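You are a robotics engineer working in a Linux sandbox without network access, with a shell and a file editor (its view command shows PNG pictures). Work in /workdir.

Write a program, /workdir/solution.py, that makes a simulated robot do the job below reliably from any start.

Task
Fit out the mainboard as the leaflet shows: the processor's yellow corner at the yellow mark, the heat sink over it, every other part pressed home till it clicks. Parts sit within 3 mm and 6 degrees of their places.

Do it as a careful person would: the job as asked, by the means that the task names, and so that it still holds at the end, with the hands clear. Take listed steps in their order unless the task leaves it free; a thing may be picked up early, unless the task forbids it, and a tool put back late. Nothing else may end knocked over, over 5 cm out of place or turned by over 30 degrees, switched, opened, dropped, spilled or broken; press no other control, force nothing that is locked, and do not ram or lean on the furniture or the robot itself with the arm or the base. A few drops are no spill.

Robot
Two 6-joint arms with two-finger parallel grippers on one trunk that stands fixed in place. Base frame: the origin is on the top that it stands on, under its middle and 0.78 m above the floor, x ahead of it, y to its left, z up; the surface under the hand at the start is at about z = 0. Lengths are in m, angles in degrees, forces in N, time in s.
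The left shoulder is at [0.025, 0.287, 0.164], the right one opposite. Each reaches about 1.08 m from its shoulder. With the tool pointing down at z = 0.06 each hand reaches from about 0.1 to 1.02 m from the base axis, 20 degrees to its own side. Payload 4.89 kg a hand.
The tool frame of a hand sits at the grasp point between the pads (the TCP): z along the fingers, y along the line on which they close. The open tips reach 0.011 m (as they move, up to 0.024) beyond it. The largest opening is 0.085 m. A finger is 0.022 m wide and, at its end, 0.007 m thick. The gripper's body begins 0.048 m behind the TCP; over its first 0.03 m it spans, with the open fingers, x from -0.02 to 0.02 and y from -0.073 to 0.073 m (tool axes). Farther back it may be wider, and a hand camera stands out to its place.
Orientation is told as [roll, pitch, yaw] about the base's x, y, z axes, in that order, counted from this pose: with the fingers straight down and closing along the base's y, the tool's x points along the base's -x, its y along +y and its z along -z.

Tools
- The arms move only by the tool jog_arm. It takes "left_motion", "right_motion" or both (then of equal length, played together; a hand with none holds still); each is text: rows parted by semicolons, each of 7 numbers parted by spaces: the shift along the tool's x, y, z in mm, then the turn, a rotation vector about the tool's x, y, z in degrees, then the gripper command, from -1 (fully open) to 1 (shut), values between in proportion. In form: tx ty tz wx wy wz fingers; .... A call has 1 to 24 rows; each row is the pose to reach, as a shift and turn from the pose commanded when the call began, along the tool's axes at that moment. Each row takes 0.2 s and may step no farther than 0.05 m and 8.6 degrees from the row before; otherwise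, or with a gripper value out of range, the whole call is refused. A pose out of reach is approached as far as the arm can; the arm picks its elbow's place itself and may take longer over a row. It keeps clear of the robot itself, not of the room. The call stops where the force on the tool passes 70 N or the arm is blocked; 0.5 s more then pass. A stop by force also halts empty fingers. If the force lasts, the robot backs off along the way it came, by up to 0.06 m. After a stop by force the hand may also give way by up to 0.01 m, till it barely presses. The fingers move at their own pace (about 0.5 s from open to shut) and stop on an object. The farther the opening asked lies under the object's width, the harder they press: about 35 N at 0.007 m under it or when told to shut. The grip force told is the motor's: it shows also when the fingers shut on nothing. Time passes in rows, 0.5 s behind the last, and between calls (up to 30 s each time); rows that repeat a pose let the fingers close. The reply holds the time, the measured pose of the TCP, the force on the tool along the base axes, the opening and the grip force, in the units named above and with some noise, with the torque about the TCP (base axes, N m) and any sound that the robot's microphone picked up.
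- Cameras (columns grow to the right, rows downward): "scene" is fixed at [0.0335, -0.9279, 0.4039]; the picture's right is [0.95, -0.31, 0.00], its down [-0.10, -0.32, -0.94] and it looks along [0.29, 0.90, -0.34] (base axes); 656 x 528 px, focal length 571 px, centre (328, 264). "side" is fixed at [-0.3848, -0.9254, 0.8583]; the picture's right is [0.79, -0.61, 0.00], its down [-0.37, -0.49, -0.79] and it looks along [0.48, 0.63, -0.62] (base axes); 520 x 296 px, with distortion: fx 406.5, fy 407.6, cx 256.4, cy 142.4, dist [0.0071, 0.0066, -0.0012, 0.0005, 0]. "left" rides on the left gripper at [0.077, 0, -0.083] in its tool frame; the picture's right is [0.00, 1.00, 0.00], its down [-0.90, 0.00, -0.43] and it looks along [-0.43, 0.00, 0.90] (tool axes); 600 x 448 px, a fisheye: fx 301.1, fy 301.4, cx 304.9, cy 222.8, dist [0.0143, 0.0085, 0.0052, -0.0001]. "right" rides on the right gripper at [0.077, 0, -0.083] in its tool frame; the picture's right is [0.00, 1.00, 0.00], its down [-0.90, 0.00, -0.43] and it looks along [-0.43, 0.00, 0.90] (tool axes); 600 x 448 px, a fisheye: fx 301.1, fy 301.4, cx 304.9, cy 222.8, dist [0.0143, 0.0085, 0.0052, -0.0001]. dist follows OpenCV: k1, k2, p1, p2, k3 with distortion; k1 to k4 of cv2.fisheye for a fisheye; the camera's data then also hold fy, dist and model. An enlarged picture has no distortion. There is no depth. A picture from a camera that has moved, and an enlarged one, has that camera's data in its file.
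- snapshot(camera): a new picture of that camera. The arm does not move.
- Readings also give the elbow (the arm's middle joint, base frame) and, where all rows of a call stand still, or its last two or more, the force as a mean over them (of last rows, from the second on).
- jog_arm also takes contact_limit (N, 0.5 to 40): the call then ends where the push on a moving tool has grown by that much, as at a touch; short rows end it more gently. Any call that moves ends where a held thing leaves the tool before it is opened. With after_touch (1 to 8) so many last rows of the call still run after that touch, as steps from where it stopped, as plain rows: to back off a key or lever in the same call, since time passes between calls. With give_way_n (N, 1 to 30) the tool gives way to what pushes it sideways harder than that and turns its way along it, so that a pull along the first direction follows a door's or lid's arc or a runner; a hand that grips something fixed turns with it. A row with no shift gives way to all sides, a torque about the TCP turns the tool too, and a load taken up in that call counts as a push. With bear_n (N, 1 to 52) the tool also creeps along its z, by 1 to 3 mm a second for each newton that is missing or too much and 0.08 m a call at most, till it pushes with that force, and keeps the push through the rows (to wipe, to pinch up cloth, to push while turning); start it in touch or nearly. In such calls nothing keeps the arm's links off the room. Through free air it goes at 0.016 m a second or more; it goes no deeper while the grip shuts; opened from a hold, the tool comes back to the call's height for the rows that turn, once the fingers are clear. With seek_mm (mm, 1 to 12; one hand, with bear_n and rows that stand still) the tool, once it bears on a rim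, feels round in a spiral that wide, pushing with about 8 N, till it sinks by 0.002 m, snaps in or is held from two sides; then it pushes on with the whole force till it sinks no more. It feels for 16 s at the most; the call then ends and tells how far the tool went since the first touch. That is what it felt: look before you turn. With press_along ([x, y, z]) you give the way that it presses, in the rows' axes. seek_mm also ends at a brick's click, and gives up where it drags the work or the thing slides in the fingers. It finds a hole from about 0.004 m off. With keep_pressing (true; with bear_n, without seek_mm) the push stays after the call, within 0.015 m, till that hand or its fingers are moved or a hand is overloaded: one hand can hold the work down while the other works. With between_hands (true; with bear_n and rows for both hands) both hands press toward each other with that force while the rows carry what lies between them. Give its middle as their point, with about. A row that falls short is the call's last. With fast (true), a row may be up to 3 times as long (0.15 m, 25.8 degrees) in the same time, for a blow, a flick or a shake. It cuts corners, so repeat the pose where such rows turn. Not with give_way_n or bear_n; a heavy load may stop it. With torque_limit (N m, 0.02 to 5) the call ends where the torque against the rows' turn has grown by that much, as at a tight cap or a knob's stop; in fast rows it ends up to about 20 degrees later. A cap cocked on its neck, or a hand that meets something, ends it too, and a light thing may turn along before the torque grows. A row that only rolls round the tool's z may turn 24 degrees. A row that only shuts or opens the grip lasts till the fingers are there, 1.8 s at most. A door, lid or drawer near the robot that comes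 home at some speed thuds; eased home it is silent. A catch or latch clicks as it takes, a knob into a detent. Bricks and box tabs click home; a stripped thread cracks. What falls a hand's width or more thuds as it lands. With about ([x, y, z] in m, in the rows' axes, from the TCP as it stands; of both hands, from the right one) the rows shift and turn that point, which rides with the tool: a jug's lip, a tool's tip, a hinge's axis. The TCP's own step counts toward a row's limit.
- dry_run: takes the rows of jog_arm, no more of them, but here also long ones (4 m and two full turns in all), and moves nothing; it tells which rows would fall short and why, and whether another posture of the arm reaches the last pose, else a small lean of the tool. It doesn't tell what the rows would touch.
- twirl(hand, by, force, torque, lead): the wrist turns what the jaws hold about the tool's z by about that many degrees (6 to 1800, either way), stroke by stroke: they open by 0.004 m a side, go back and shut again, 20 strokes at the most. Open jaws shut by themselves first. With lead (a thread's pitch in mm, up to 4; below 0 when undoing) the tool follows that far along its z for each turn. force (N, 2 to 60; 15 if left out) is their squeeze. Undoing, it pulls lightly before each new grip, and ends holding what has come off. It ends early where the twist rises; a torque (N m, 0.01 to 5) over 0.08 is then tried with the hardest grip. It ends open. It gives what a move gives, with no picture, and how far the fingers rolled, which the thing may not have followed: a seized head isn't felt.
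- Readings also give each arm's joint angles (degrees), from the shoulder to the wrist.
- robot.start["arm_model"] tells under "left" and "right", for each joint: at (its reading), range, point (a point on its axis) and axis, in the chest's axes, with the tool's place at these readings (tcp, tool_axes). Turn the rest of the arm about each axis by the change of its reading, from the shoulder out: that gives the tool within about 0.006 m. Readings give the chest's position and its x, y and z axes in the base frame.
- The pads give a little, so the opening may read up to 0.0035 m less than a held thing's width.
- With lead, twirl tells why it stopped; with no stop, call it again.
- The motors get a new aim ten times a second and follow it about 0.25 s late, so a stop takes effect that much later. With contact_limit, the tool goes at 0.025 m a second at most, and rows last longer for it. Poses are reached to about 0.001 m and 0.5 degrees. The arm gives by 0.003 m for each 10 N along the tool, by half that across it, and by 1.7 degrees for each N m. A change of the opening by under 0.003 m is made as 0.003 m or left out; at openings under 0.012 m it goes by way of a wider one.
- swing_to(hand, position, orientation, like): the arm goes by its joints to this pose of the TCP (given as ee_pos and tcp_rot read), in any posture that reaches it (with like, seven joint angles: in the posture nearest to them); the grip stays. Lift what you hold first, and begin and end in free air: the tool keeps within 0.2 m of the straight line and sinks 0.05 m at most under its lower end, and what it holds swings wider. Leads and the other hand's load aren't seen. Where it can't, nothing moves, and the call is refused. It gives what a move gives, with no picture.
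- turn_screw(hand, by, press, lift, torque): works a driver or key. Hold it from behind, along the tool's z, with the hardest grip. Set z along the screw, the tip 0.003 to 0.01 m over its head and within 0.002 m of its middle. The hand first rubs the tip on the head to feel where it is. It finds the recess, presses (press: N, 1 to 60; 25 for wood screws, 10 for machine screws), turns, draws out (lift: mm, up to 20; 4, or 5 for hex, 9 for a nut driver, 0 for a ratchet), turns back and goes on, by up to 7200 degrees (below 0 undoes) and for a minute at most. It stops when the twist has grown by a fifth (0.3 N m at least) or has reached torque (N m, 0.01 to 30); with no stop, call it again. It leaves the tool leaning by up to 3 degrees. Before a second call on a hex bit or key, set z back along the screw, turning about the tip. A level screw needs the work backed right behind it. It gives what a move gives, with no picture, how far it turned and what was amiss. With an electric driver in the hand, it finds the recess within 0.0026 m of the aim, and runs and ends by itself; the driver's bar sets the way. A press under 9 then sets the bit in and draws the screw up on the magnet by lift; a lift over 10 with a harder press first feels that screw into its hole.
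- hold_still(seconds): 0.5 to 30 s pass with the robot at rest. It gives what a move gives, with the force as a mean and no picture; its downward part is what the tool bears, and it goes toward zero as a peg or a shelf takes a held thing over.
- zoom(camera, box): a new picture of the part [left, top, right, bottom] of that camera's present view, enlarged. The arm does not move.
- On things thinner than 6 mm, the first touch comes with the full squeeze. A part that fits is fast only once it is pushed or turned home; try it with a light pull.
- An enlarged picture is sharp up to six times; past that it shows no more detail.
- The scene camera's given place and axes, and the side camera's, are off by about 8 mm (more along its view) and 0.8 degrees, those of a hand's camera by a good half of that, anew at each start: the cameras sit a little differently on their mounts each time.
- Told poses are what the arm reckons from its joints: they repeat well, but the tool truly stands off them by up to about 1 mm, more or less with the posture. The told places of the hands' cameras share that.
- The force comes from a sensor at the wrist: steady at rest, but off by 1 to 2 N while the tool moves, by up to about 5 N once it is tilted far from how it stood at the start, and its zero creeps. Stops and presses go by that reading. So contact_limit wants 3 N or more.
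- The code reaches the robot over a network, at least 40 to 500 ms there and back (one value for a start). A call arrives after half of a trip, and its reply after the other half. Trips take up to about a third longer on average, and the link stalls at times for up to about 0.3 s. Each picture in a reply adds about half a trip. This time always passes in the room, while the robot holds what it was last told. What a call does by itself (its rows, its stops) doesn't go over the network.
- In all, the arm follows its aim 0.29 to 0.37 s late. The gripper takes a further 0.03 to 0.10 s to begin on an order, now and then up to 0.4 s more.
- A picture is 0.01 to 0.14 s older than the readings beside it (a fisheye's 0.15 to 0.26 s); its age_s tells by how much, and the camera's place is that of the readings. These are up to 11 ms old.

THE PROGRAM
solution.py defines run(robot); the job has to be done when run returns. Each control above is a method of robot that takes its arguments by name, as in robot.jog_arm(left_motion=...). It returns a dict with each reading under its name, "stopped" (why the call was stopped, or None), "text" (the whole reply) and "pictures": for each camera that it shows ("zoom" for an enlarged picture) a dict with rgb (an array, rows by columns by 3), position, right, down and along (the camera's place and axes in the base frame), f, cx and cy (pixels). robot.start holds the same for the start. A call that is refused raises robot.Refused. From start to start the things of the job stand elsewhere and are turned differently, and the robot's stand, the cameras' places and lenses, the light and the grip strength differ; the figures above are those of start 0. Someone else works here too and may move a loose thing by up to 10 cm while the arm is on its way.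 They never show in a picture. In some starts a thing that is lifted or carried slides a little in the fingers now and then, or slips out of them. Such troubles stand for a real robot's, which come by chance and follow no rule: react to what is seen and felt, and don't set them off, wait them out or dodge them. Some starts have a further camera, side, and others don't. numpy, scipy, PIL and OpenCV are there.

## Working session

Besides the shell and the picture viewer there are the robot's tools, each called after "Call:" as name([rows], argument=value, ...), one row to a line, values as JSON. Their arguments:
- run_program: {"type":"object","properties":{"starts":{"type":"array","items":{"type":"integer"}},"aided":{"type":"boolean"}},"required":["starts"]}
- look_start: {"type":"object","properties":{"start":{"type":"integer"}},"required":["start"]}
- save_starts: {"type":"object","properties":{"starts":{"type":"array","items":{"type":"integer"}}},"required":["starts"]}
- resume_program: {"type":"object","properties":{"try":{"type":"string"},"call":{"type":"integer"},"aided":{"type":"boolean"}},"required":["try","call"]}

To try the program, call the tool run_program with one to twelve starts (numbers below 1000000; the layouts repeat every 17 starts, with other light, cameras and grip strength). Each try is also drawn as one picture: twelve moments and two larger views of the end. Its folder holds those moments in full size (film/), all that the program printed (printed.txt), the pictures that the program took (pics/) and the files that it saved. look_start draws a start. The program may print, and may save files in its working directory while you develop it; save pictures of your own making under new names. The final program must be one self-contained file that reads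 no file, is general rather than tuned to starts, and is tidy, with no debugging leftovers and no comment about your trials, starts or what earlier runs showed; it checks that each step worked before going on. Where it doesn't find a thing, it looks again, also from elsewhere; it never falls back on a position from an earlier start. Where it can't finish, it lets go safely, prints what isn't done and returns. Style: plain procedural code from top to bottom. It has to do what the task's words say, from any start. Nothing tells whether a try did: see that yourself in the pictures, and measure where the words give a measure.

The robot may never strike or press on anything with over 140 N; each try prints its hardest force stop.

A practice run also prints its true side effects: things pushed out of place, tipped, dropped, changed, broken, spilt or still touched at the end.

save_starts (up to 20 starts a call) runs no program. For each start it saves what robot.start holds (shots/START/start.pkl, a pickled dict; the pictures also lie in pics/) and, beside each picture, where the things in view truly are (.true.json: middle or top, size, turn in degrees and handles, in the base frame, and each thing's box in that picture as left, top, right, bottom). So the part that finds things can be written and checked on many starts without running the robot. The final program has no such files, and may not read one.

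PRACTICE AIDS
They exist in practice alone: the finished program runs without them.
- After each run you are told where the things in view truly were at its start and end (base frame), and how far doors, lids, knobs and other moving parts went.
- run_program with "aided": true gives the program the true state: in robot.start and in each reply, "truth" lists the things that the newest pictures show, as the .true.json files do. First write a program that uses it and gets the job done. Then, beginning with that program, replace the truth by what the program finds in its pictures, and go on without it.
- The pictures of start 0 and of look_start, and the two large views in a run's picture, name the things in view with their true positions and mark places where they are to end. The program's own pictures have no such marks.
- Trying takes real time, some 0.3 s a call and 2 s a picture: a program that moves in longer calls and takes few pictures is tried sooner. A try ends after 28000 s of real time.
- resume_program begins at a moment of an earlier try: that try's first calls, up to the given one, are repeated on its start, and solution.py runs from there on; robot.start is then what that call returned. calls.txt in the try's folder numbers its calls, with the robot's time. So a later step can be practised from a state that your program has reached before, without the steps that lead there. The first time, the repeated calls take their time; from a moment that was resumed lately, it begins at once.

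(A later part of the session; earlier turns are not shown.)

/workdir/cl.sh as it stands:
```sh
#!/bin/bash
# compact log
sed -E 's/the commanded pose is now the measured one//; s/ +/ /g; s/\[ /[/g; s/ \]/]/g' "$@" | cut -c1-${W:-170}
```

```bash
cd /workdir && cat src/d_things.py
```

```text
# ---------------------------------------------------------------- what the things look like
# A part's frame has its origin in the middle of what it rests on when it is fitted, and z up.
# The board's frame has its origin on the bench under the processor's socket, x toward the regulators' seats.

QUARTERS = [turn(EZ, 90 * n) for n in range(4)]
HALVES = QUARTERS[::2]
CORNERS = [(x, y) for x in (-1, 1) for y in (-1, 1)]


def moved(pose, pieces):
    return [apply(pose, piece) for piece in pieces]


def finned(length, width, height, count):
    return [block(0, 0, length, width, 0, 2.4)] + [block(0, y, length, 1.5, 2.4, height)
                                                   for y in np.linspace(0.75 - width / 2, width / 2 - 0.75, count)]


def plate(x, y, length, width):
    return np.vstack([block(x, y, length, width, 0, 7), block(x, y, length - 2, width - 2, 7, 8)])


def well(x, y, length, width, foot, top, wall, chamfer=1.5):
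    """Four walls round a hole, with a chamfer at its mouth."""
    a, b = length / 2, width / 2
    cut = [(0, foot), (0, top), (wall - chamfer, top), (wall, top - chamfer), (wall, foot)]
    return ([np.array([[x + u, y + s * (b - v), z] for u in (-a, a) for v, z in cut]) for s in (-1, 1)]
            + [np.array([[x + s * (a - v), y + u, z] for u in (wall - b, b - wall) for v, z in cut]) for s in (-1, 1)])


def corner_guides(x, y, length, width, foot, top, leg, wall):
    return [box(x + u * length / 2, x + u * (length / 2 - p), y + v * width / 2, y + v * (width / 2 - q), foot, top)
            for u, v in CORNERS for p, q in ((leg, wall), (wall, leg))]


def bounds(pieces):
    return [solid(*np.c_[piece.min(axis=0), piece.max(axis=0)].ravel()) for piece in pieces]


def kind(pieces, solids=None, **more):
    shape = make_shape(pieces, max(0.8, np.ptp(np.vstack(pieces), axis=0).max() / 90))
    low, high = shape["corners"].min(axis=0), shape["corners"].max(axis=0)
    return dict(shape=shape, solids=np.array(bounds(pieces) if solids is None else solids), middle=(low + high) / 2,
                size=high - low, radius=np.linalg.norm(high - low) / 2, **more)


def card_kind(tab, rear, front, top, cooler):
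    """Its gold tab, its plate, its bracket, its cooler and its connector. It lies on bracket and cooler, at a slope."""
    return kind([box(-0.8, 0.8, -tab / 2, tab / 2, 0, 9), box(-0.8, 0.8, rear, front, 9, top),
                 box(-15, 2.6, front, front + 2, 5.8, top + 12), box(-11, -0.8, -cooler / 2, cooler / 2, 17, top - 4.2),
                 box(-12.6, -0.8, front - 16, front, 19.7, 36)], tab=tab, top=top, front=front, bare=(rear + 10, cooler / 2 + 13),
                slope=np.degrees(4 / (front + cooler / 2)))


MEMORY_ROWS = (-66, -88, 66, 88)
CAPACITORS = [(-57, y) for y in range(-42, 43, 12)] + [(-140, -50), (-140, 10), (-120, 20), (-120, 30)]
CELL_CLIPS = [piece for n in range(4) for piece in
              moved(shift(-129, -26) @ turn(EZ, 45 + 90 * n), [box(10.4, 13.2, -2.5, 2.5, 12, 20)])]
SEAT_GUIDES = (corner_guides(0, 0, 44.2, 44.2, 17, 20, 10, 2.5) + corner_guides(-115, -80, 39, 39, 12, 18, 7, 2)
               + corner_guides(65, -26, 19.1, 47.1, 12, 18, 7, 2) + corner_guides(65, 26, 19.1, 47.1, 12, 18, 7, 2))
BOARD_FITTINGS = ([block(0, 0, 44.2, 44.2, 12, 16.8), block(-115, -80, 31, 30, 12, 14)]
                  + [block(65, y, 11, 38, 12, 14) for y in (-26, 26)]
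                  + [block(-78, y, 6, 7, 12, 24) for y in MEMORY_ROWS]
                  + [cone(2.5, 2.5, 12, 32, 0, y, 12) for y in (-40, 40)] + [cone(8.5, 8.5, 12, 17, -129, -26)])
BOARD_WELLS = ([(40 * u, 40 * v, 10, 10, 12, 21.4, 2.65) for u, v in CORNERS] + [(-91, -46, 11.6, 11.6, 12, 19, 3.05)]
               + [(-5, y, 139.6, 7.7, 12, 21, 2.8) for y in MEMORY_ROWS]
               + [(-95, 47, 8.2, 91, 12, 22, 3), (-135, 72, 8.2, 41, 12, 22, 3)])
HOLDER_WELLS = [(19, -4, 8.2, 91, 8, 16.5, 3), (-19, 10, 8.2, 41, 8, 16.5, 3)]
RACK_WELLS = [(0, y, 139.6, 7.7, 8, 16, 2.8) for y in (-40.5, -13.5, 13.5, 40.5)]
TRAY_WELLS = [(100, y, 11.4, 11.4, 8, 17.2, 3.35) for y in (4, -32, -68, -104)] + [(100, -143.8, 12.1, 12.1, 8, 14.6, 3.27)]


def fixture_kind(pieces, wells, more_solids=()):
    return kind(pieces + [piece for row in wells for piece in well(*row)],
                bounds(pieces) + [post(*row[:4], row[5]) for row in wells] + list(more_solids))


KINDS = {
    "processor": kind([block(0, 0, 37.5, 37.5, 0, 1.2), block(0, 0, 36.4, 29, 1.2, 4.4),
                       prism([(-17.5, 13.5), (-6, 13.5), (-17.5, 2)], 4.4, 4.5)]),
    "regulator heat sink": kind(finned(14, 42, 24, 11), [post(0, 0, 14, 42, 24)]),
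    "chipset heat sink": kind(finned(34, 34, 18, 9), [post(0, 0, 34, 34, 18)]),
    "beeper": kind([cone(7, 7, 0, 11.2), cone(7, 6.2, 11.2, 12), cone(4.55, 4.55, 12, 12.05), cone(2.4, 2.4, -4.5, 0),
                    cone(1.6, 2.4, -5.5, -4.5)], [post(0, 0, 14, 14, 12), post(0, 0, 4.8, 4.8, 0, -5.5)]),
    "coin cell": kind([cone(10, 10, 0, 3.2)]),
    "memory stick": kind([block(0, 0, 133, 1.3, 0, 9), box(-66.5, -46.3, -2.6, 2.6, 9, 35.6), box(-46.3, 66.5, -2.6, 2.6, 9, 35.6)]
                         + [block(12 * n - 35.7, 0, 2.1, 4, 35.6, 35.7) for n in range(8)],
                         [post(0, 0, 133, 1.3, 9), post(0, 0, 133, 5.2, 35.6, 9)]),
    "round heat sink": kind([prism([(u * p, v * q) for u, v in CORNERS for p, q in ((48, 43), (46.5, 46.5), (43, 48))], 0, 3),
                             block(0, 0, 55.8, 55.8, 27, 30), cone(12, 12, 30, 30.1)]
                            + corner_guides(0, 0, 55.8, 55.8, 30, 35, 12, 2.4)
                            + [cone(2.9, 2.9, 3, 3.05, x, y, 12) for x in (-40, 0, 40) for y in (-40, 40)],
                            [post(0, 0, 96, 96, 3), post(0, 0, 55.8, 55.8, 30)]
                            + bounds(corner_guides(0, 0, 55.8, 55.8, 30, 35, 12, 2.4))),
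    "push pin": kind([cone(7, 7, 10, 23.2), cone(7, 6.2, 23.2, 24), cone(5.5, 7, 8, 10), cone(5.5, 5.5, 0, 8),
                      cone(2, 2, -7, 0), cone(1.1, 2, -8.5, -7)],
                     [post(0, 0, 14, 14, 24), post(0, 0, 4, 4, 0, -8.5)]),
    "fan": kind([block(0, 0, 50, 50, 0, 15), cone(23, 23, 15, 15.05), cone(9, 9, 15, 15.1)], [post(0, 0, 50, 50, 15)]),
    "blue card": card_kind(84, -68.3, 78.3, 58, 67.4),
    "yellow card": card_kind(34, -35.8, 53, 54, 24.2),
    "board": fixture_kind([box(-162, 92, -138, 154, 0, 8)] + BOARD_FITTINGS + SEAT_GUIDES + CELL_CLIPS
                          + [block(0, 0, 34, 34, 16.8, 17), cone(4, 4, 17, 17.1, -129, -26, 12),
                             prism([(-34, 34), (-18, 34), (-34, 18)], 12, 12.8)], BOARD_WELLS,
                          [solid(-150, 80, -114, 130, 0, 12), solid(-64, 73, 108, 132, 0, 38),
                           solid(-66, -12, -115, -104, 0, 27), *[post(x, y, 7, 7, 22) for x, y in CAPACITORS],
                           *[post(-5, y, 140, 7, 21) for y in (-99, -77, 77, 99)],
                           *[post(x, y, 26, 26, 17) for x in (-144, 74) for y in (-109, 125)]]),
    "tray": fixture_kind([plate(45.5, -68, 155, 200)], TRAY_WELLS, [post(0, 0, 28, 28, 14.8), post(0, -58, 14, 14, 14.8)]),
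    "rack": fixture_kind([plate(0, 0, 156, 112)], RACK_WELLS),
    "holder": fixture_kind([plate(0, 0, 80, 176)], HOLDER_WELLS),
    "leaflet": kind([box(0, 192, -208, 208, 0, 1.5), apply(turn(EY, 26), box(0, 1.5, -208, 208, 0, 315))],
                    [*carried(turn(EY, 25), solid(0, 16, -208, 208, 0, 325)), solid(0, 192, -208, 208, 0, 2),
                     solid(100, 192, -170, 170, 0, 200)]),
}
ROOM = np.array([solid(-150, 1200, -1500, 1200, -50, 0), solid(-45, 45, -45, 45, 0, 130, 10), solid(-90, -90, 0, 0, 0, 450, 45),
                 solid(800, 1500, -1500, 1200, 0, 700)])
NEXT_STATION = np.array([solid(150, 800, -1500, -585, 0, 130), solid(520, 800, -1500, -640, 0, 300)])  # y from the board
LEAFLET_ZONE = carried(shift(530) @ turn(EY, 24), solid(0, 250, -350, 350, 0, 335))  # kept clear of till it is found

things = {}  # by name: kind and pose
fitted = {}  # by a part's name: its step of the job


def solids_of(name):
    return carried(things[name]["pose"], KINDS[things[name]["kind"]]["solids"])


def middle_of(name):
    return apply(things[name]["pose"], KINDS[things[name]["kind"]]["middle"])


def arm_solids(hand, q, working_end):
    tool, links = arm_at(hand, q)
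    return np.vstack([links, carried(tool, HAND_BODY), carried(tool, working_end)])


def in_hand(name):
    return name in riders or any(load and load[0] == name for load in held.values())


def on_bench(but=()):
    """The solids of the arms' feet and of all things that aren't in a hand."""
    return np.vstack([FOOT] + [solids_of(name) for name in things if name not in but and not in_hand(name)])


def standing_about(but=()):
    """All solids that an arm has to keep clear of, apart from the arms."""
    next_station = carried(shift(y=things["board"]["pose"][1, 3] if "board" in things else 0), NEXT_STATION)
    return np.vstack([ROOM, next_station, grown(FOOT, OWN_ROOM), on_bench(but)] + [LEAFLET_ZONE] * ("leaflet" not in things))
```

```bash
cd /workdir && for d in runs/03[0-4]_start*; do echo "## $d"; awk '/_hand_coincell/{f=1;n=0} f{print; n++} n>=7{f=0}' $d/log.txt | grep -v "note offset" | ./cl.sh | sed -e 's/before TRUE.*//' -e 's/moved.*score/sc/' | cut -c1-130 | grep -E "hand_coin|touch \[|light|sought|seated|open"; done 2>/dev/null | head -230
```

```text
## runs/030_start10
[723] 086_hand_coincell sc 0.52 TRUE- [-0.6 0.7 1.6] tilt 7 
[728] touch [267.4 -24.8 44.2] F [-0.2 0.1 1.] w 19.9 touch [0.8 0.9 4.6 0.2 0.1 -0.3]
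[729] open [267.4 -24.8 44.2] F [0.1 0.3 0.] w 30.4 
[736] 087_seated_coincell sc 0.86 TRUE- [-0.7 -0.5 0.1] tilt 0
## runs/030_start11
[676] 068_hand_coincell sc 0.70 TRUE- [0.5 -0.7 1.4] tilt 2 
[682] touch [265.1 -26. 43.4] F [-0.2 -0.5 1.1] w 19.9 touch [0.1 -0.2 4.3 -0.1 -0.1 -0.]
[683] open [265. -26. 43.4] F [-0.1 -0.1 0.2] w 27.2 
[692] 069_seated_coincell sc 0.83 TRUE- [1.5 -0.3 0.2] tilt 0
## runs/030_start20
[639] 070_hand_coincell sc 0.56 TRUE- [-0.7 -0.4 0.4] tilt 2 
[644] touch [266.2 -75.5 43.7] F [0.3 0.4 0.9] w 19.6 touch [-0.3 0. 3.7 0.1 0. -0.]
[645] open [266.2 -75.5 43.6] F [0.1 0. 0.4] w 29.6 
[652] 071_seated_coincell sc 0.86 TRUE- [-0.1 -0.9 0.2] tilt 0
## runs/030_start33
[708] 087_hand_coincell sc 0.64 TRUE- [-1.3 -0.4 1.2] tilt 6 
[712] touch [267.4 -26.6 44.5] F [0.4 0.4 0.7] w 20.1 touch [-0.3 -0.2 4.7 -0.1 0. 0.2]
[714] open [267.3 -26.6 44.4] F [-0.5 0.6 -0.2] w 30.4 
[720] 088_seated_coincell sc 0.85 TRUE- [-0.6 0.4 -0.4] tilt 0
## runs/031_start34
[586] 074_hand_coincell sc 0.49 TRUE- [0.1 -0.1 -0.] tilt 5 
[591] touch [266.9 -25.8 44.] F [0.2 -1.4 0.9] w 19.9 touch [0.4 -0.3 3.5 -0. -0. -0.]
[592] open [266.9 -25.8 44.] F [0.2 -0.8 0.5] w 27.6 
[598] 075_seated_coincell sc 0.86 TRUE- [-0.6 -0.1 -0.2] tilt 0
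## runs/031_start35
[649] 074_hand_coincell sc 0.60 TRUE- [-0. -0.3 0.8] tilt 2 
[654] touch [264.9 -26.4 43.8] F [0.6 0.4 0.7] w 19.9 touch [-0.3 0.4 3.9 0. 0.1 -0.3]
[655] open [264.8 -26.3 43.8] F [-0.3 0.3 -0.4] w 26.4 
[663] 075_seated_coincell sc 0.84 TRUE- [0.6 0.4 0.3] tilt 0
## runs/031_start36
[723] 072_hand_coincell sc 0.57 TRUE- [-0.1 0.4 0.5] tilt 5 
[729] touch [266.2 -25.7 44.2] F [0.4 0.8 1.9] w 20.1 touch [-0.2 -0. 4.2 0.1 0.2 0.2]
[731] open [266.1 -25.7 44.1] F [0.6 0.8 1.1] w 27.3 
[740] 073_seated_coincell sc 0.35 TRUE- [7.3 -4. 2.3] tilt 14
## runs/031_start38
[532] 066_hand_coincell sc 0.62 TRUE- [-0.4 -0.2 0.9] tilt 2 
[536] touch [266. -27.3 43.8] F [0.2 -1.1 0.8] w 20.0 touch [-0.3 0.9 2.7 -0.1 0.2 -0.2]
[538] open [265.8 -27. 43.7] F [-0.1 -0.9 0.3] w 24.3 
[544] 067_seated_coincell sc 0.85 TRUE- [-0.2 0.5 0.2] tilt 0
## runs/031_start39
[917] 114_hand_coincell sc 0.67 TRUE- [0.3 -0.1 0.8] tilt 2 
[921] touch [265.6 -126.4 43.8] F [0.7 -0.7 0.7] w 19.9 touch [0.7 -0.3 4.6 0.3 -0.1 -0.1]
[922] open [265.7 -126.3 43.7] F [0.4 -0.4 0.5] w 30.4 
[928] 115_seated_coincell sc 0.83 TRUE- [0.1 -0.2 0.1] tilt 0
## runs/031_start40
[793] 074_hand_coincell sc 0.62 TRUE- [0.6 -0. 0.7] tilt 4 
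[800] touch [216.2 -76.5 43.6] F [-1.2 -0.1 0.4] w 19.9 touch [0.5 -0.4 3.2 0.2 -0.3 -0.2]
[801] open [216.3 -76.4 43.6] F [-0.9 -0.2 -0.7] w 26.4 
[810] 075_seated_coincell sc 0.83 TRUE- [-0.1 0.3 -0.2] tilt 0
## runs/031_start42
[730] 082_hand_coincell sc 0.75 TRUE- [-0.6 0. 1.2] tilt 2 
[734] touch [215.4 -26.5 44.] F [0.1 -0.2 0.8] w 20.1 touch [0.7 0.4 3.6 -0. -0. -0.]
[735] open [215.4 -26.4 43.9] F [-0.3 0.1 -0.1] w 24.5 
[742] 083_seated_coincell sc 0.84 TRUE- [0.3 0.5 -0.3] tilt 0
## runs/031_start43
[707] 093_hand_coincell sc 0.63 TRUE- [-0.5 1.6 1.1] tilt 6 
[711] touch [267.1 -27.1 44.5] F [0. 0.3 1.8] w 19.9 touch [0.1 0.6 4.3 0.3 -0.1 -0.2]
[712] open [267.1 -27. 44.4] F [-0.1 0.4 1.] w 30.0 
[718] 094_seated_coincell sc 0.86 TRUE- [-0.3 -0.1 -0.6] tilt 0
## runs/032_start43
## runs/033_start44
[764] 080_hand_coincell sc 0.66 TRUE- [-0.4 0.2 0.2] tilt 3 
[770] touch [266.7 -25.7 43.9] F [0.4 0. 0.3] w 20.0 touch [-0.1 -0.5 3.3 0.3 0.3 0.2]
[772] open [266.7 -25.7 43.8] F [0.4 0.3 -0.4] w 30.4 
[779] 081_seated_coincell sc 0.87 TRUE- [0.2 -0.4 -0.1] tilt 0
## runs/033_start45
## runs/033_start46
[1022] 095_hand_coincell sc 0.66 TRUE- [-0.2 0. 1.1] tilt 6 
[1030] touch [216.6 -25.1 44.3] F [0.3 -0.7 1.3] w 19.6 touch [-0.3 -0.2 3.9 0.3 0.2 -0.1]
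[1031] open [216.6 -25. 44.2] F [0.3 -0.4 0.6] w 29.2 
[1039] 096_seated_coincell sc 0.76 TRUE- [0.5 0.3 0.3] tilt 0
## runs/033_start47
## runs/033_start48
[643] 070_hand_coincell sc 0.48 TRUE- [0.6 -0.4 1.1] tilt 7 
[653] touch [265.6 -26. 43.9] F [0. 0.5 1.3] w 19.9 touch [0. -0.1 2.3 0.1 0.1 -0.1]
[655] open [265.6 -26. 43.8] F [1. 0.5 0.2] w 30.4 
[663] 071_seated_coincell sc 0.87 TRUE- [-0.6 -0. -0.5] tilt 0
## runs/033_start49
[622] 070_hand_coincell sc 0.65 TRUE- [-0.7 0.4 0.1] tilt 4 
[637] touch [266.6 -26.2 44.] F [0.1 -0.6 0.7] w 20.0 touch [0.5 0.2 2.7 0.1 0. 0.1]
[638] open [266.6 -26.2 43.9] F [-0.1 0.1 0.] w 30.4 
[647] 071_seated_coincell sc 0.84 TRUE- [-0.1 0.2 -0.2] tilt 0
## runs/033_start50
[968] 096_hand_coincell sc 0.69 TRUE- [0.1 -0. 0.3] tilt 3 
[979] touch [266.4 -27.3 44.] F [-0.2 0.5 1.9] w 19.9 touch [-0.4 -0.3 2.7 0. 0. -0.1]
[980] open [266.2 -27.1 44.] F [-0.4 0.5 1.2] w 30.4 
[988] 097_seated_coincell sc 0.90 TRUE- [-0.5 0.5 -0.] tilt 0
## runs/033_start53
[742] 070_hand_coincell sc 0.62 TRUE- [-0.6 0. -0.1] tilt 0 
[750] touch [266.3 -26. 44.2] F [-0.4 0.4 1.3] w 20.0 touch [0.8 -0.2 3.2 0.1 -0.2 -0.]
[752] open [266.3 -26. 44.1] F [-0.7 0.4 0.4] w 30.3 
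[761] 071_seated_coincell sc 0.82 TRUE- [-0.3 -0.6 -0.] tilt 0
## runs/033_start54
[749] 070_hand_coincell sc 0.65 TRUE- [-0.9 -0.6 0.5] tilt 3 
[761] touch [267.1 -75.8 44.1] F [0.2 -1.1 0.6] w 19.9 touch [-0.8 0.1 2.6 0.2 -0.1 0.1]
[762] open [267.1 -75.7 44.] F [0.1 -0.8 -0.3] w 29.5 
[771] 071_seated_coincell sc 0.82 TRUE- [0.4 -0.8 -0.3] tilt 0
## runs/033_start57
[945] 086_hand_coincell sc 0.16 TRUE- [1.1 0.7 1.4] tilt 4 
## runs/033_start59
## runs/033_start60
[873] 092_hand_coincell sc 0.67 TRUE- [-0.1 0.3 0.6] tilt 4 
[880] touch [267.1 -25.4 44.] F [0.4 1. 1.3] w 20.0 touch [0.1 0.3 3.1 -0.1 0. 0.]
[882] open [267.1 -25.5 43.9] F [0.4 0.7 0.9] w 30.4 
[890] 093_seated_coincell sc 0.86 TRUE- [-0.2 -0. -0.2] tilt 0
## runs/034_start51
[578] 061_hand_coincell sc 0.65 TRUE- [-0.2 0.9 0.8] tilt 5 
[583] touch [265.9 -27.9 44.3] F [-0.3 0.2 -0.2] w 20.0 touch [1. -0.5 4.1 -0.1 -0.1 0.3]
[585] open [265.8 -27.9 44.2] F [-0.5 0.6 -0.3] w 30.4 
[592] 062_seated_coincell sc 0.85 TRUE- [-0.3 0.7 -0.1] tilt 0
## runs/034_start52
[639] 071_hand_coincell sc 0.60 TRUE- [0.5 -0.2 0.7] tilt 4 
[644] touch [267.3 -25.9 44.] F [0.1 0.2 0.7] w 20.0 touch [-0.7 0.4 4.1 -0.1 -0.1 -0.1]
[645] open [267.3 -25.8 43.9] F [-0.1 0.5 0.1] w 30.0 
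[652] 072_seated_coincell sc 0.86 TRUE- [-0.5 0.4 -0.4] tilt 0
## runs/034_start55
[480] 063_hand_coincell sc 0.58 TRUE- [-0.3 0.1 0.9] tilt 3 
[484] touch [267.7 -26.4 43.8] F [0.4 -0.5 0.2] w 20.1 touch [-0.5 0.3 4.7 0.3 0.2 -0.2]
[485] open [267.7 -26.4 43.8] F [0.2 -0.5 -0.3] w 24.5 
[491] 064_seated_coincell sc 0.87 TRUE- [0.1 -0.5 0.3] tilt 0
## runs/034_start56
[516] 059_hand_coincell sc 0.61 TRUE- [-0.1 0.4 0.5] tilt 3 
[521] touch [266.8 -126.7 43.9] F [-0.2 0.4 0.5] w 20.0 touch [0.3 0.4 3. -0.2 -0. -0.1]
[522] open [266.7 -126.7 43.9] F [-0.2 0. 0.1] w 30.4 
[529] 060_seated_coincell sc 0.86 TRUE- [-0.3 0.4 0.2] tilt 0
## runs/034_start58
[514] 059_hand_coincell sc 0.58 TRUE- [0.1 0.2 0.5] tilt 2 
[518] touch [266.7 -26.9 43.9] F [0.8 -0.3 0.6] w 20.0 touch [0.7 -0.8 4.2 -0.1 -0. -0.1]
[520] open [266.7 -26.9 43.9] F [0.8 -0.5 -0.3] w 24.4 
[528] 060_seated_coincell sc 0.88 TRUE- [-0.2 0.2 0.5] tilt 0
## runs/034_start62
[504] 057_hand_coincell sc 0.52 TRUE- [0.5 0.2 1.2] tilt 5 
[509] touch [267.4 -25.4 43.9] F [0. -0.3 1.1] w 20.1 touch [0. -1. 4.2 0.3 0. -0.3]
[510] open [267.4 -25.4 43.9] F [-0.4 -0.2 0.1] w 30.0 
[518] 058_seated_coincell sc 0.89 TRUE- [-0.2 -0.1 -0.5] tilt 0
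## runs/034_start64
[534] 059_hand_coincell sc 0.59 TRUE- [-1. 0.1 0.] tilt 1 
[538] touch [267.4 -76. 44.7] F [0.5 0.2 0.3] w 19.6 touch [0.5 0. 4.5 -0.1 -0. 0.1]
[539] open [267.3 -75.9 44.6] F [0.4 0. -1.] w 29.2 
[546] 060_seated_coincell sc 0.85 TRUE- [-0.5 -0.4 -0.9] tilt 0
## runs/034_start74
[625] 070_hand_coincell sc 0.78 TRUE- [-0.9 -0.3 0.2] tilt 2 
[630] touch [216.7 -76.6 44.7] F [-0.5 0.2 1.] w 19.9 touch [-0.4 0.3 4.1 0.1 0.2 0.2]
[631] open [216.7 -76.6 44.6] F [-0.6 0.5 0.3] w 30.4 
[638] 071_seated_coincell sc 0.87 TRUE- [-0.2 0.3 -0.3] tilt 0
## runs/034_start76
[741] 075_hand_coincell sc 0.44 TRUE- [-0.3 0.7 0.7] tilt 7 
[746] touch [217.5 -27.8 44.1] F [1.3 -0.8 0.8] w 20.0 touch [0.3 0.6 3.7 0.1 0. 0.]
[748] open [217.4 -27.8 44.1] F [1. -0.8 0.2] w 30.4 
[756] 076_seated_coincell sc 0.80 TRUE- [-0. 0.2 -0.7] tilt 0
## runs/034_start77
[510] 055_hand_coincell sc 0.54 TRUE- [0.5 0.1 0.8] tilt 8 
[515] touch [265.8 -25.6 43.7] F [-0.3 0.7 1.6] w 20.0 touch [0.5 -0.2 3.2 -0.1 0.1 -0.1]
[517] open [265.8 -25.6 43.7] F [-0.7 0.9 1.1] w 30.4 
[526] 056_seated_coincell sc 0.46 TRUE- [-1.3 1.5 0.4] tilt 171
```

```bash
cd /workdir && cat src/g_plan.py
```

```text
# ---------------------------------------------------------------- how each part is taken and where it goes

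SPINS = [turn(EZ, degrees) for degrees in range(0, 360, 15)]
ALL_ROUND, HALF_ROUND = range(-180, 180, 15), range(0, -181, -15)  # tilts; half will do for a part with two like sides


def pinches(centre, closing, width, face, tilts, depths, offsets=(0,), up=EZ, drawback=0.0):
    """Ways to take a part by two opposite faces, each with a cost that falls as more of the face is under the pads.

    face gives their half sizes, across and up. The tool is tilted about the line on which it closes;
    its tips go past the centre by a depth, and it stands beside it by an offset.
    """
    axes = frame(np.array(centre, float), np.cross(closing, up), up)
    grid = np.linspace(-0.95, 0.95, 20)
    points = np.array([[u * face[0], 0, v * face[1]] for u in grid for v in grid])
    found = []
    for tilt in tilts:
        way = turn(EY, tilt) @ DOWN
        across, ahead = points @ way[:3, 0], points @ way[:3, 2]
        for depth in depths:
            for offset in offsets:
                inset = np.minimum(11 - np.abs(across - offset), depth - ahead)
                area = 4 * face[0] * face[1] * np.clip(inset / 1.5, 0, 1).mean()
                cost = drawback + 15 / np.sqrt(area + 1e-3) + 0.04 * abs(offset)
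                found += [dict(pose=axes @ way @ shift(offset, 0, depth - tip_ahead(width)) @ side, width=width, cost=cost,
                               way=(int(np.argmax(closing)), tilt, n)) for n, side in enumerate(HALVES)
                          if area > min(14, 2 * face[0] * face[1])]
    return found


def card_pinches(name):
    """By its top edge, by its bracket, by its plate on either side of its cooler, and across its height."""
    front, top, tab = (KINDS[name][measure] for measure in ("front", "top", "tab"))
    return (pinches((0, 0, top - 1.5), EX, 3, (30, 1.5), (0,), (1.3,))
            + pinches((-6.2, front + 1, top + 6), EY, 2, (8.8, 6), range(-180, 180, 10), range(0, 8), range(-9, 10), drawback=3)
            + [grasp for y in KINDS[name]["bare"] for grasp in
               pinches((0, y, top - 6), EX, 1.6, (11, 6), (0, -20, 20, -40, 40), (0, 5), (0, -4, 4), drawback=5)]
            + [grasp for y, foot, drawback in ((0, 0, 3), (-tab / 2 - 14, 9, 4), (tab / 2 + 14, 9, 4)) for grasp in
               pinches((0, y, (foot + top) / 2), EZ, top - foot, (10, 0.8), (0, 180), (1.5, 2.5, 5, 8), up=EX, drawback=drawback)])


STEPS = (0, -3, 3, -5, 5, -7, 7, -9, 9)
# turns: how the part may be turned and still be the same. entry: how far over its seat it begins to meet it.
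# clicks: whether it has to be pressed home. stands: where it can be stood up, if not on the bench.
# short: how far over its seat it is let go, to be pressed home afterwards. lean: how far the tool may lean at its seat.
HANDLING = {
    "processor": dict(turns=[np.eye(4)], entry=3, clicks=False,
                      stands=("tray", [shift(z=14.8) @ quarter for quarter in QUARTERS]),
                      grasps=pinches((0, 0, 2.2), EX, 37.5, (15, 2.2), (0,), (1.9, 1.2))
                      + pinches((0, 0, 2.2), EX, 37.5, (15, 2.2), ALL_ROUND, (-4, -2, 0, 1.2, 3), STEPS, drawback=1)),
    "regulator heat sink": dict(turns=HALVES, entry=4, clicks=True,
                                grasps=pinches((0, 0, 13), EX, 14, (20, 11), (0, -15), (3, 0, -3))
                                + pinches((0, 0, 12), EX, 14, (20, 11), HALF_ROUND[2:], (-10, -5, 0), drawback=0.5)
                                + pinches((0, 0, 12), EY, 42, (7, 12), HALF_ROUND, (-3, 0, 3, 5), STEPS, drawback=0.3)),
    "chipset heat sink": dict(turns=HALVES, entry=4, clicks=True,
                              grasps=[grasp for closing in (EY, EX) for grasp in
                                      pinches((0, 0, 9), closing, 34, (17, 9), HALF_ROUND, (-2, 1, 4), (0, -5, 5))]),
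    "beeper": dict(turns=SPINS, entry=5.5, clicks=True,
                   stands=("tray", [shift(*TRAY_WELLS[4][:2], 14.6)]),
                   grasps=pinches((0, 0, 6), EY, 14, (2.5, 6), HALF_ROUND, (2, 3, 4, 5), STEPS)
                   + pinches((0, 0, 3.25), EZ, 17.5, (4, 4), (0, -15, 15), (4,), up=EX, drawback=2)),
    "coin cell": dict(turns=SPINS, entry=3.5, clicks=True, short=5.5, stands=("tray", [shift(0, -58, 14.8)]),
                      grasps=pinches((0, 0, 1.6), EY, 20, (8, 1.6), (0,), (2.2,))
                      + pinches((0, 0, 1.6), EY, 20, (8, 1.6), (0,), (1.0, 0.6), drawback=0.5)
                      + pinches((0, 0, 1.6), EY, 20, (3, 1.6), HALF_ROUND, (1, 2, 3, 4), STEPS, drawback=1)),
    "memory stick": dict(turns=[np.eye(4)], entry=7, clicks=True,
                         stands=("rack", [shift(*row[:2], 8.2) @ half for row in RACK_WELLS for half in HALVES]),
                         grasps=pinches((0, 0, 24), EY, 5.2, (55, 11.6), (0, -15, 15), (2, -2), (0, -20, 20, -40, 40))
                         + pinches((0, 0, 24), EY, 5.2, (55, 11.6), (0,), (-5.5, -8.6), (0, -30, 30), drawback=1)
                         + [grasp for x in (-52, 0, 52) for depth, drawback in ((1.9, 1.6), (2.5, 1), (5, 1)) for grasp in
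                            pinches((x, 0, 17.8), EZ, 35.6, (14, 2.6), (0, 180), (depth,), up=EY, drawback=drawback)]),
    "round heat sink": dict(turns=HALVES, entry=12.5, clicks=False,
                            grasps=[grasp for closing in (EX, EY) for grasp in
                                    pinches((0, 0, 28.5), closing, 55.8, (14, 1.5), (0,), (6,))]),
    "push pin": dict(turns=SPINS, entry=8.5, clicks=True,
                     stands=("tray", [shift(*row[:2], 17.2) for row in TRAY_WELLS[:4]]),
                     grasps=pinches((0, 0, 17), EY, 14, (2.5, 7), HALF_ROUND, (2, 3, 4, 5, 6.5), STEPS)
                     + pinches((0, 0, 7.75), EZ, 32.5, (4, 4), (0, -15, 15), (4,), up=EX, drawback=2)),
    "fan": dict(turns=QUARTERS, entry=5, clicks=True,
                grasps=pinches((0, 0, 7.5), EY, 50, (20, 7.5), HALF_ROUND, (-1, 2, 4), (0, -5, 5))),
    "blue card": dict(turns=[np.eye(4)], entry=7.7, clicks=True, short=5.5, lean=72, grasps=card_pinches("blue card"),
                      stands=("holder", [shift(*HOLDER_WELLS[0][:2], 8.2) @ half for half in HALVES])),
    "yellow card": dict(turns=[np.eye(4)], entry=7.7, clicks=True, short=5.5, lean=72, grasps=card_pinches("yellow card"),
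                        stands=("holder", [shift(*HOLDER_WELLS[1][:2], 8.2) @ half for half in HALVES])),
}

# The leaflet's steps in their order: the part, what it goes on, and its place there.
JOB = ([("processor", "board", shift(0, 0, 17))]
       + [("regulator heat sink", "board", shift(65, y, 14)) for y in (26, -26)]
       + [("chipset heat sink", "board", shift(-115, -80, 14)), ("coin cell", "board", shift(-129, -26, 17)),
          ("beeper", "board", shift(-91, -46, 19))]
       + [("memory stick", "board", shift(-5, y, 14.3)) for y in MEMORY_ROWS]
       + [("round heat sink", "board", shift(0, 0, 21.4))]
       + [("push pin", "round heat sink", shift(x, y, 3)) for x, y in ((40, 40), (-40, -40), (40, -40), (-40, 40))]
       + [("fan", "round heat sink", shift(0, 0, 30)),
          ("yellow card", "board", shift(-135, 72, 14.5)), ("blue card", "board", shift(-95, 47, 14.3))])


# ---------------------------------------------------------------- planning a move


def lean_costs(poses, grasp, limit, low_camera):
    """For each pose of a part, what it costs that the tool leans, and that its camera is on the low side."""
    lean = np.degrees(np.arccos(np.clip(-poses[:, 2, :3] @ grasp["pose"][:3, 2], -1, 1)))
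    dip = np.maximum(0, -poses[:, 2, :3] @ grasp["pose"][:3, 0])
    return np.where(lean <= limit, 1.5 * (lean / limit) ** 2 + low_camera * dip, np.inf)


def fits(name, grasp):
    """Whether the fingers keep clear of the rest of the part in this grasp."""
    if "fits" not in grasp:
        fingers = carried(grasp["pose"], finger_solids(grasp["width"] + 2, grasp["width"] + 6))
        grasp["fits"] = gap(fingers, KINDS[NAMES[name]]["solids"], 1) > 0.9
    return grasp["fits"]


def cheapest_reach(hand, grasp, poses, costs, around, wrist, known, finger_room=0.5):
    """Of these poses of a part, the one at which the hand holds it with most ease: its cost, number and wrist angle."""
    best = (np.inf, None, None)
    fingers = finger_solids(grasp["width"], grasp["width"] + 4)
    for n in np.argsort(costs):
        if costs[n] >= best[0]:
            break
        tool, key = poses[n] @ grasp["pose"], (hand, n, grasp["way"], *grasp["pose"][:3, 3] // 8)
        if key not in known:
            passed = (tool, tool @ shift(z=-45), shift(z=25) @ tool)
            known[key] = min(arm_room(hand, pose, around) for pose in passed), joints_for(hand, tool)
        room, q = known[key]
        if room >= 0:
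            cost = costs[n] + 0.05 * max(0, 15 - room) + abs(q[5] - wrist) / 500
            room = gap(carried(tool, fingers), around, 4) if cost < best[0] else -99
            if room > finger_room and cost + 0.12 * (4 - room) ** 2 < best[0]:
                best = cost + 0.12 * (4 - room) ** 2, n, q[5]
    return best


def plan_move(name, targets, lean_limit, shunned=(), drawbacks=0.0):
    """The best hand and grasp to bring a part to one of these poses, or None.

    shunned lists what has failed: hands, hands with ways to grasp, and None for each time that no plan was found;
    then the fingers may brush other things. Gives the hand, the grasp, how the part's frame is turned for it,
    and the target's number.
    """
    if len(targets) == 0:
        return None
    handling = HANDLING[things[name]["kind"]]
    starts = things[name]["pose"] @ np.array(handling["turns"])
    targets = shift(z=handling.get("short", 0.7)) @ np.array(targets)
    around = {hand: all_round(hand, [name]) for hand in HANDS}
    ways, leans = {grasp["way"]: grasp for grasp in handling["grasps"]}, {}
    for way, grasp in ways.items():
        at_start, at_end = lean_costs(starts, grasp, 62, 0.2), lean_costs(targets, grasp, lean_limit, 1.5) + drawbacks
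        leans[way] = at_start.min() + at_end.min(), at_start, at_end
    awkward = {hand: 0.8 * (hand != now["hand"]) + 1.5 * is_across(hand, starts[0]) + 0.5 * shunned.count(hand) for hand in HANDS}
    options = [(grasp["cost"] + awkward[hand] + 2.0 * failures, hand, grasp)
               for grasp in handling["grasps"] for hand in HANDS if (failures := shunned.count((hand, grasp["way"]))) < 2]
    best, known_starts, known_ends = (np.inf, None), {}, {}
    for cost, hand, grasp in sorted(options, key=lambda option: option[0] + leans[option[2]["way"]][0]):
        least, at_start, at_end = leans[grasp["way"]]
        if cost + least >= best[0]:
            break
        if not fits(name, grasp):
            continue
        first, start, wrist = cheapest_reach(hand, grasp, starts, at_start, around[hand], joints_of(hand)[5], known_starts,
                                             0.5 - min(2, shunned.count(None)))
        if cost + first + at_end.min() < best[0]:
            second, end, _ = cheapest_reach(hand, grasp, targets, at_end, around[hand], wrist, known_ends)
            if cost + first + second < best[0]:
                best = cost + first + second, (hand, grasp, handling["turns"][start], end)
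    return best[1]


def free_spots(name, count=5):
    """Places on the bench with room round them, near the part and the board."""
    radius = KINDS[things[name]["kind"]]["radius"]
    around = standing_about([name])[1:]
    spots = [np.array([x, y, 0.0]) for x in range(160, 661, 25) for y in range(-480, 481, 25)]
    spots.sort(key=lambda spot: np.linalg.norm(spot - middle_of(name)) + 1.2 * np.linalg.norm(spot - middle_of("board")))
    chosen = []
    for spot in spots:
        if len(chosen) < count and all(np.linalg.norm(spot - other) > 70 for other in chosen):
            if gap(rod(spot, spot + 60 * EZ, radius)[None], around) > 24:
                chosen.append(spot)
    return chosen


def resting_poses(name, attitudes):
    """The part's poses when it is laid on the bench at a free spot, turned in one of these ways."""
    form = KINDS[things[name]["kind"]]
    poses = []
    for spot in free_spots(name):
        for attitude in attitudes:
            centred = attitude @ shift(*-form["middle"])
            lowest = apply(centred, form["shape"]["corners"])[:, 2].min()
            poses += [shift(*spot[:2], -lowest) @ turn(EZ, yaw) @ centred for yaw in range(0, 360, 45)]
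    return poses


def placed_on(fixture, places):
    """The poses of these places on a fixture, or on the bench."""
    return (things[fixture]["pose"] if fixture else np.eye(4)) @ np.array(places).reshape(-1, 4, 4)


def free_stands(name):
    """Where the part can be stood upright: on what, and its poses there."""
    handling, own = HANDLING[things[name]["kind"]], KINDS[things[name]["kind"]]["solids"]
    if "stands" not in handling:
        return None, resting_poses(name, [np.eye(4)])
    fixture, places = handling["stands"]
    if fixture not in things:
        return None, []
    around = standing_about([name, fixture])
    return fixture, [place @ spin for place in places for spin in handling["turns"]
                     if gap(carried(things[fixture]["pose"] @ place, own), around) > 2]


def lying_places(name):
    return None, resting_poses(name, steady_attitudes(name))


def tipping_move(name, shunned):
    """For a part that is upside down: a move that lets it go on its side or aslant, so that it falls over; or None."""
    upside_down = level_attitude(things[name]["pose"]) is UPSIDE_DOWN
    for tilt, height in product((90, 60), (0, 5, 11)) if upside_down else ():
        places = [shift(z=height) @ pose for pose in resting_poses(name, [turn(EY, tilt) @ quarter for quarter in QUARTERS])]
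        plan = plan_move(name, places, 72, shunned)
        if plan:
            return plan, None, places
    return None


def offers_at(meeting, giver, grasp, grasps, around):
    """The grasps by which the other hand can take a part that is held out in this pose, the best first."""
    tool = meeting @ grasp["pose"]
    if tool[2, 2] > -0.2 or arm_room(giver, tool, around) < 15:
        return []
    arm = arm_solids(giver, joints_for(giver, tool), finger_solids(grasp["width"], grasp["width"]))
    around = np.vstack([around, grown(arm, OWN_ROOM)])
    return [offer for offer in sorted(grasps, key=lambda offer: offer["cost"])
            if offer["way"][:2] == (1, 0) and abs((offer["pose"] - grasp["pose"])[0, 3]) > 65
            and all(arm_room(OTHER[giver], meeting @ offer["pose"] @ shift(z=-back), around) > 15 for back in (0, 45))]


def plan_hand_over(name):
    """A hand and a grasp by which to hold a part out, the part's pose then, and the other hand's grasps; or None."""
    grasps, pose = HANDLING[things[name]["kind"]]["grasps"], things[name]["pose"][None]
    around = standing_about([name])
    meetings = [shift(x, 0, z) @ quarter @ turn(EX, roll) for x, z in ((330, 130), (280, 190))
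                for quarter in HALVES + QUARTERS[1::2] for roll in (45, -45)]
    takings = [(grasp["cost"] + cheapest_reach(hand, grasp, pose, lean_costs(pose, grasp, 62, 0), around, 0, {}, -0.8)[0], hand, grasp)
               for hand in HANDS for grasp in grasps if grasp["width"] > 20 and abs(grasp["pose"][0, 3]) > 20]
    for cost, giver, grasp in sorted(takings, key=lambda taking: taking[0] + 2 * is_across(taking[1], pose[0])):
        for meeting in meetings if cost < np.inf else []:
            offers = offers_at(meeting, giver, grasp, grasps, around)
            if offers:
                return giver, grasp, meeting, offers
    return None


def holds_on(name, hand, pose, around):
    """For each way to grasp a part in this pose, the best grasp of this hand with its cost; the cheapest first."""
    known, found = {}, {}
    for grasp in sorted(HANDLING[NAMES[name]]["grasps"], key=lambda grasp: grasp["cost"]):
        lean = lean_costs(pose[None], grasp, 62, 0)
        if grasp["way"] not in found and lean < np.inf and fits(name, grasp):
            cost = grasp["cost"] + cheapest_reach(hand, grasp, pose[None], lean, around, 0, known)[0]
            found.update({grasp["way"]: (cost, grasp)} if cost < np.inf else {})
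    return sorted(found.values(), key=lambda hold: hold[0])


def plan_parting(name, other):
    """A hand and a grasp by which to hold out a card with another stuck to it, its pose then, and a grasp of the other; or None."""
    pose, stuck = things[name]["pose"], inverse(things[name]["pose"]) @ things[other]["pose"]
    around = standing_about([name, other])
    for hand in sorted(HANDS, key=lambda hand: is_across(hand, pose)):
        for _, grasp in holds_on(name, hand, pose, standing_about([name])):
            for half in HALVES:
                meeting = shift(330, 0, 150) @ half @ turn(EY, -90 * np.sign(pose[2, 0])) @ shift(*-stuck[:3, 3] / 2)
                tool = meeting @ grasp["pose"]
                if (MIRROR[hand] @ tool)[1, 3] < -50 and arm_room(hand, tool, around) > 15:
                    arm = grown(arm_solids(hand, joints_for(hand, tool), finger_solids(WIDEST, WIDEST)), 3 * OWN_ROOM)
                    in_the_way = np.vstack([around, arm, carried(meeting, KINDS[NAMES[name]]["solids"])])
                    for _, offer in holds_on(other, OTHER[hand], meeting @ stuck, in_the_way):
                        return hand, grasp, meeting, offer
    return None
```

```bash
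cd /workdir && cat xcache.py x3.py x2.py xdrop.py; grep -n -A22 "^def finger_solids" src/*.py; grep -n -A8 "^def tip_ahead" src/*.py
```

```text
_lob=look_over_bench
START=[None]
def look_over_bench():
    import glob
    c=pickle.load(open('/workdir/cache.pk','rb')).get(tuple(np.round(now['robot'].start['pictures']['scene']['position'],4)))
    if c is None: return _lob()
    things.update(c['things']); mount.update(c['mount']); gains.update(c['gains']); now['hand']='right'; park('left',ASIDE); START[0]=c['s']
    for f in sorted(glob.glob(f"/workdir/runs/013_start{c['s']}/sur_*.pkl")):
        v=pickle.load(open(f,'rb'))
        if 'jpg' in v: v['rgb']=np.ascontiguousarray(cv2.imdecode(v.pop('jpg'),1)[:,:,::-1])
        v['pose']=v['tool']@mount[v['hand']]; v['subject']=ball(on_level(v,np.array([300.,300]),0),200); first_views.append(v)
    return []

def run(robot):
    now.update(robot=robot, reply=robot.start, hand=None); LIMIT[0]=330
    look_over_bench()
    log('result',do_step(JOB[-2]),do_step(JOB[-1]))
PLANS={3:{'processor':.75,'regulator heat sink':.7,'memory stick':.4},4:{'chipset heat sink':.75,'beeper':.8,'coin cell':.75},
5:{'memory stick':.7,'yellow card':.7,'coin cell':.5},6:{'round heat sink':.7,'push pin':.8,'fan':.7}}

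_travel=travel; DROPPED={}; RNG=np.random.default_rng(5)
def travel(hand,goal,onward=()):
    if held[hand] and abs(goal[1,3]-things['board']['pose'][1,3])<150 and goal[2,3]<125 and NAMES[held[hand][0]] not in DROPPED and NAMES[held[hand][0]] in DROPS:
        k=NAMES[held[hand][0]]; DROPPED[k]=1; rows=route(hand,goal)
        if rows:
            n=max(1,int(len(rows)*DROPS[k])); jog(hand,rows[:n]); log('INDUCED',k,n,len(rows),tool_of(hand)[:3,3].round(0))
            w=opening_of(hand); set_fingers(hand,min(85,w+16)); set_fingers(hand,0); return 'the held thing left the tool'
    return _travel(hand,goal,onward)
DROPS={}
def run(robot):
    now.update(robot=robot, reply=robot.start, hand=None)
    look_over_bench(); DROPS.update(PLANS[START[0]]); done=set()
    for step in JOB:
        if step[0] in DROPS and step[0] not in done:
            done.add(step[0]); ok=do_step(step); DEBUG("note","DONE" if ok else "FAILED",step[0]); print(step[0],ok,end='; ')
src/c_arm.py:129:def finger_solids(narrow, wide):
src/c_arm.py-130-    """The room that the fingers take, in the tool's frame, while they go from one opening to the other."""
src/c_arm.py-131-    inner, outer, tip, root = narrow / 2, wide / 2, tip_ahead(narrow), tip_ahead(wide) - 37
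src/c_arm.py-132-    solids = []
src/c_arm.py-133-    for side in (-1, 1):
src/c_arm.py-134-        solids += [solid(-half, half, side * inner, side * (outer + thick), back, front) for half, thick, back, front in
src/c_arm.py-135-                   ((11, 6.5, root, tip), (7.3, 13, root, tip - 5), (17, 31, root - 20, tip - 37))]
src/c_arm.py-136-        joint, knuckle = np.array([0, side * (outer + 24), root - 10]), np.array([0, side * (52 + wide / 7), -64 - wide / 4])
src/c_arm.py-137-        solids += [*carried(frame(joint, EX, knuckle - joint), solid(-17, 17, -10, 10, 0, np.linalg.norm(knuckle - joint) + 9))]
src/c_arm.py-138-    return np.array(solids)
src/c_arm.py-139-
src/c_arm.py-140-
src/c_arm.py-141-HAND_BODY = np.array([solid(-21, 21, -46, 46, -92, -48), solid(-30, 30, -34, 34, -135, -85, 10),
src/c_arm.py-142-                      solid(-56, -35, -25, 25, -120, -82), solid(38, 92, -20, 20, -122, -84, 4)])
src/c_arm.py-143-FOOT = np.array([rod(SHOULDER * [1, s, 0], SHOULDER * [1, s, z], radius)
src/c_arm.py-144-                 for s in (-1, 1) for z, radius in ((0.05, 78), (1.1, 63))])
src/c_arm.py-145-
src/c_arm.py-146-OWN_ROOM = 10.0  # how far the robot keeps from itself, at the least
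src/c_arm.py-147-
src/c_arm.py-148-# ---------------------------------------------------------------- talking to the robot
src/c_arm.py-149-
src/c_arm.py-150-now = dict(clicks=0)  # the robot, its newest reply, the hand at work, and how many clicks have been heard
src/c_arm.py-151-commanded = {}  # by hand: the pose last commanded, and how many readings bear it out
src/c_arm.py:123:def tip_ahead(opening):
src/c_arm.py-124-    """How far the finger tips reach beyond the TCP."""
src/c_arm.py-125-    return np.sqrt(57.15 ** 2 - (opening / 2 - 6) ** 2) - 33.15
src/c_arm.py-126-
src/c_arm.py-127-
src/c_arm.py-128-@cache
src/c_arm.py-129-def finger_solids(narrow, wide):
src/c_arm.py-130-    """The room that the fingers take, in the tool's frame, while they go from one opening to the other."""
src/c_arm.py-131-    inner, outer, tip, root = narrow / 2, wide / 2, tip_ahead(narrow), tip_ahead(wide) - 37
```

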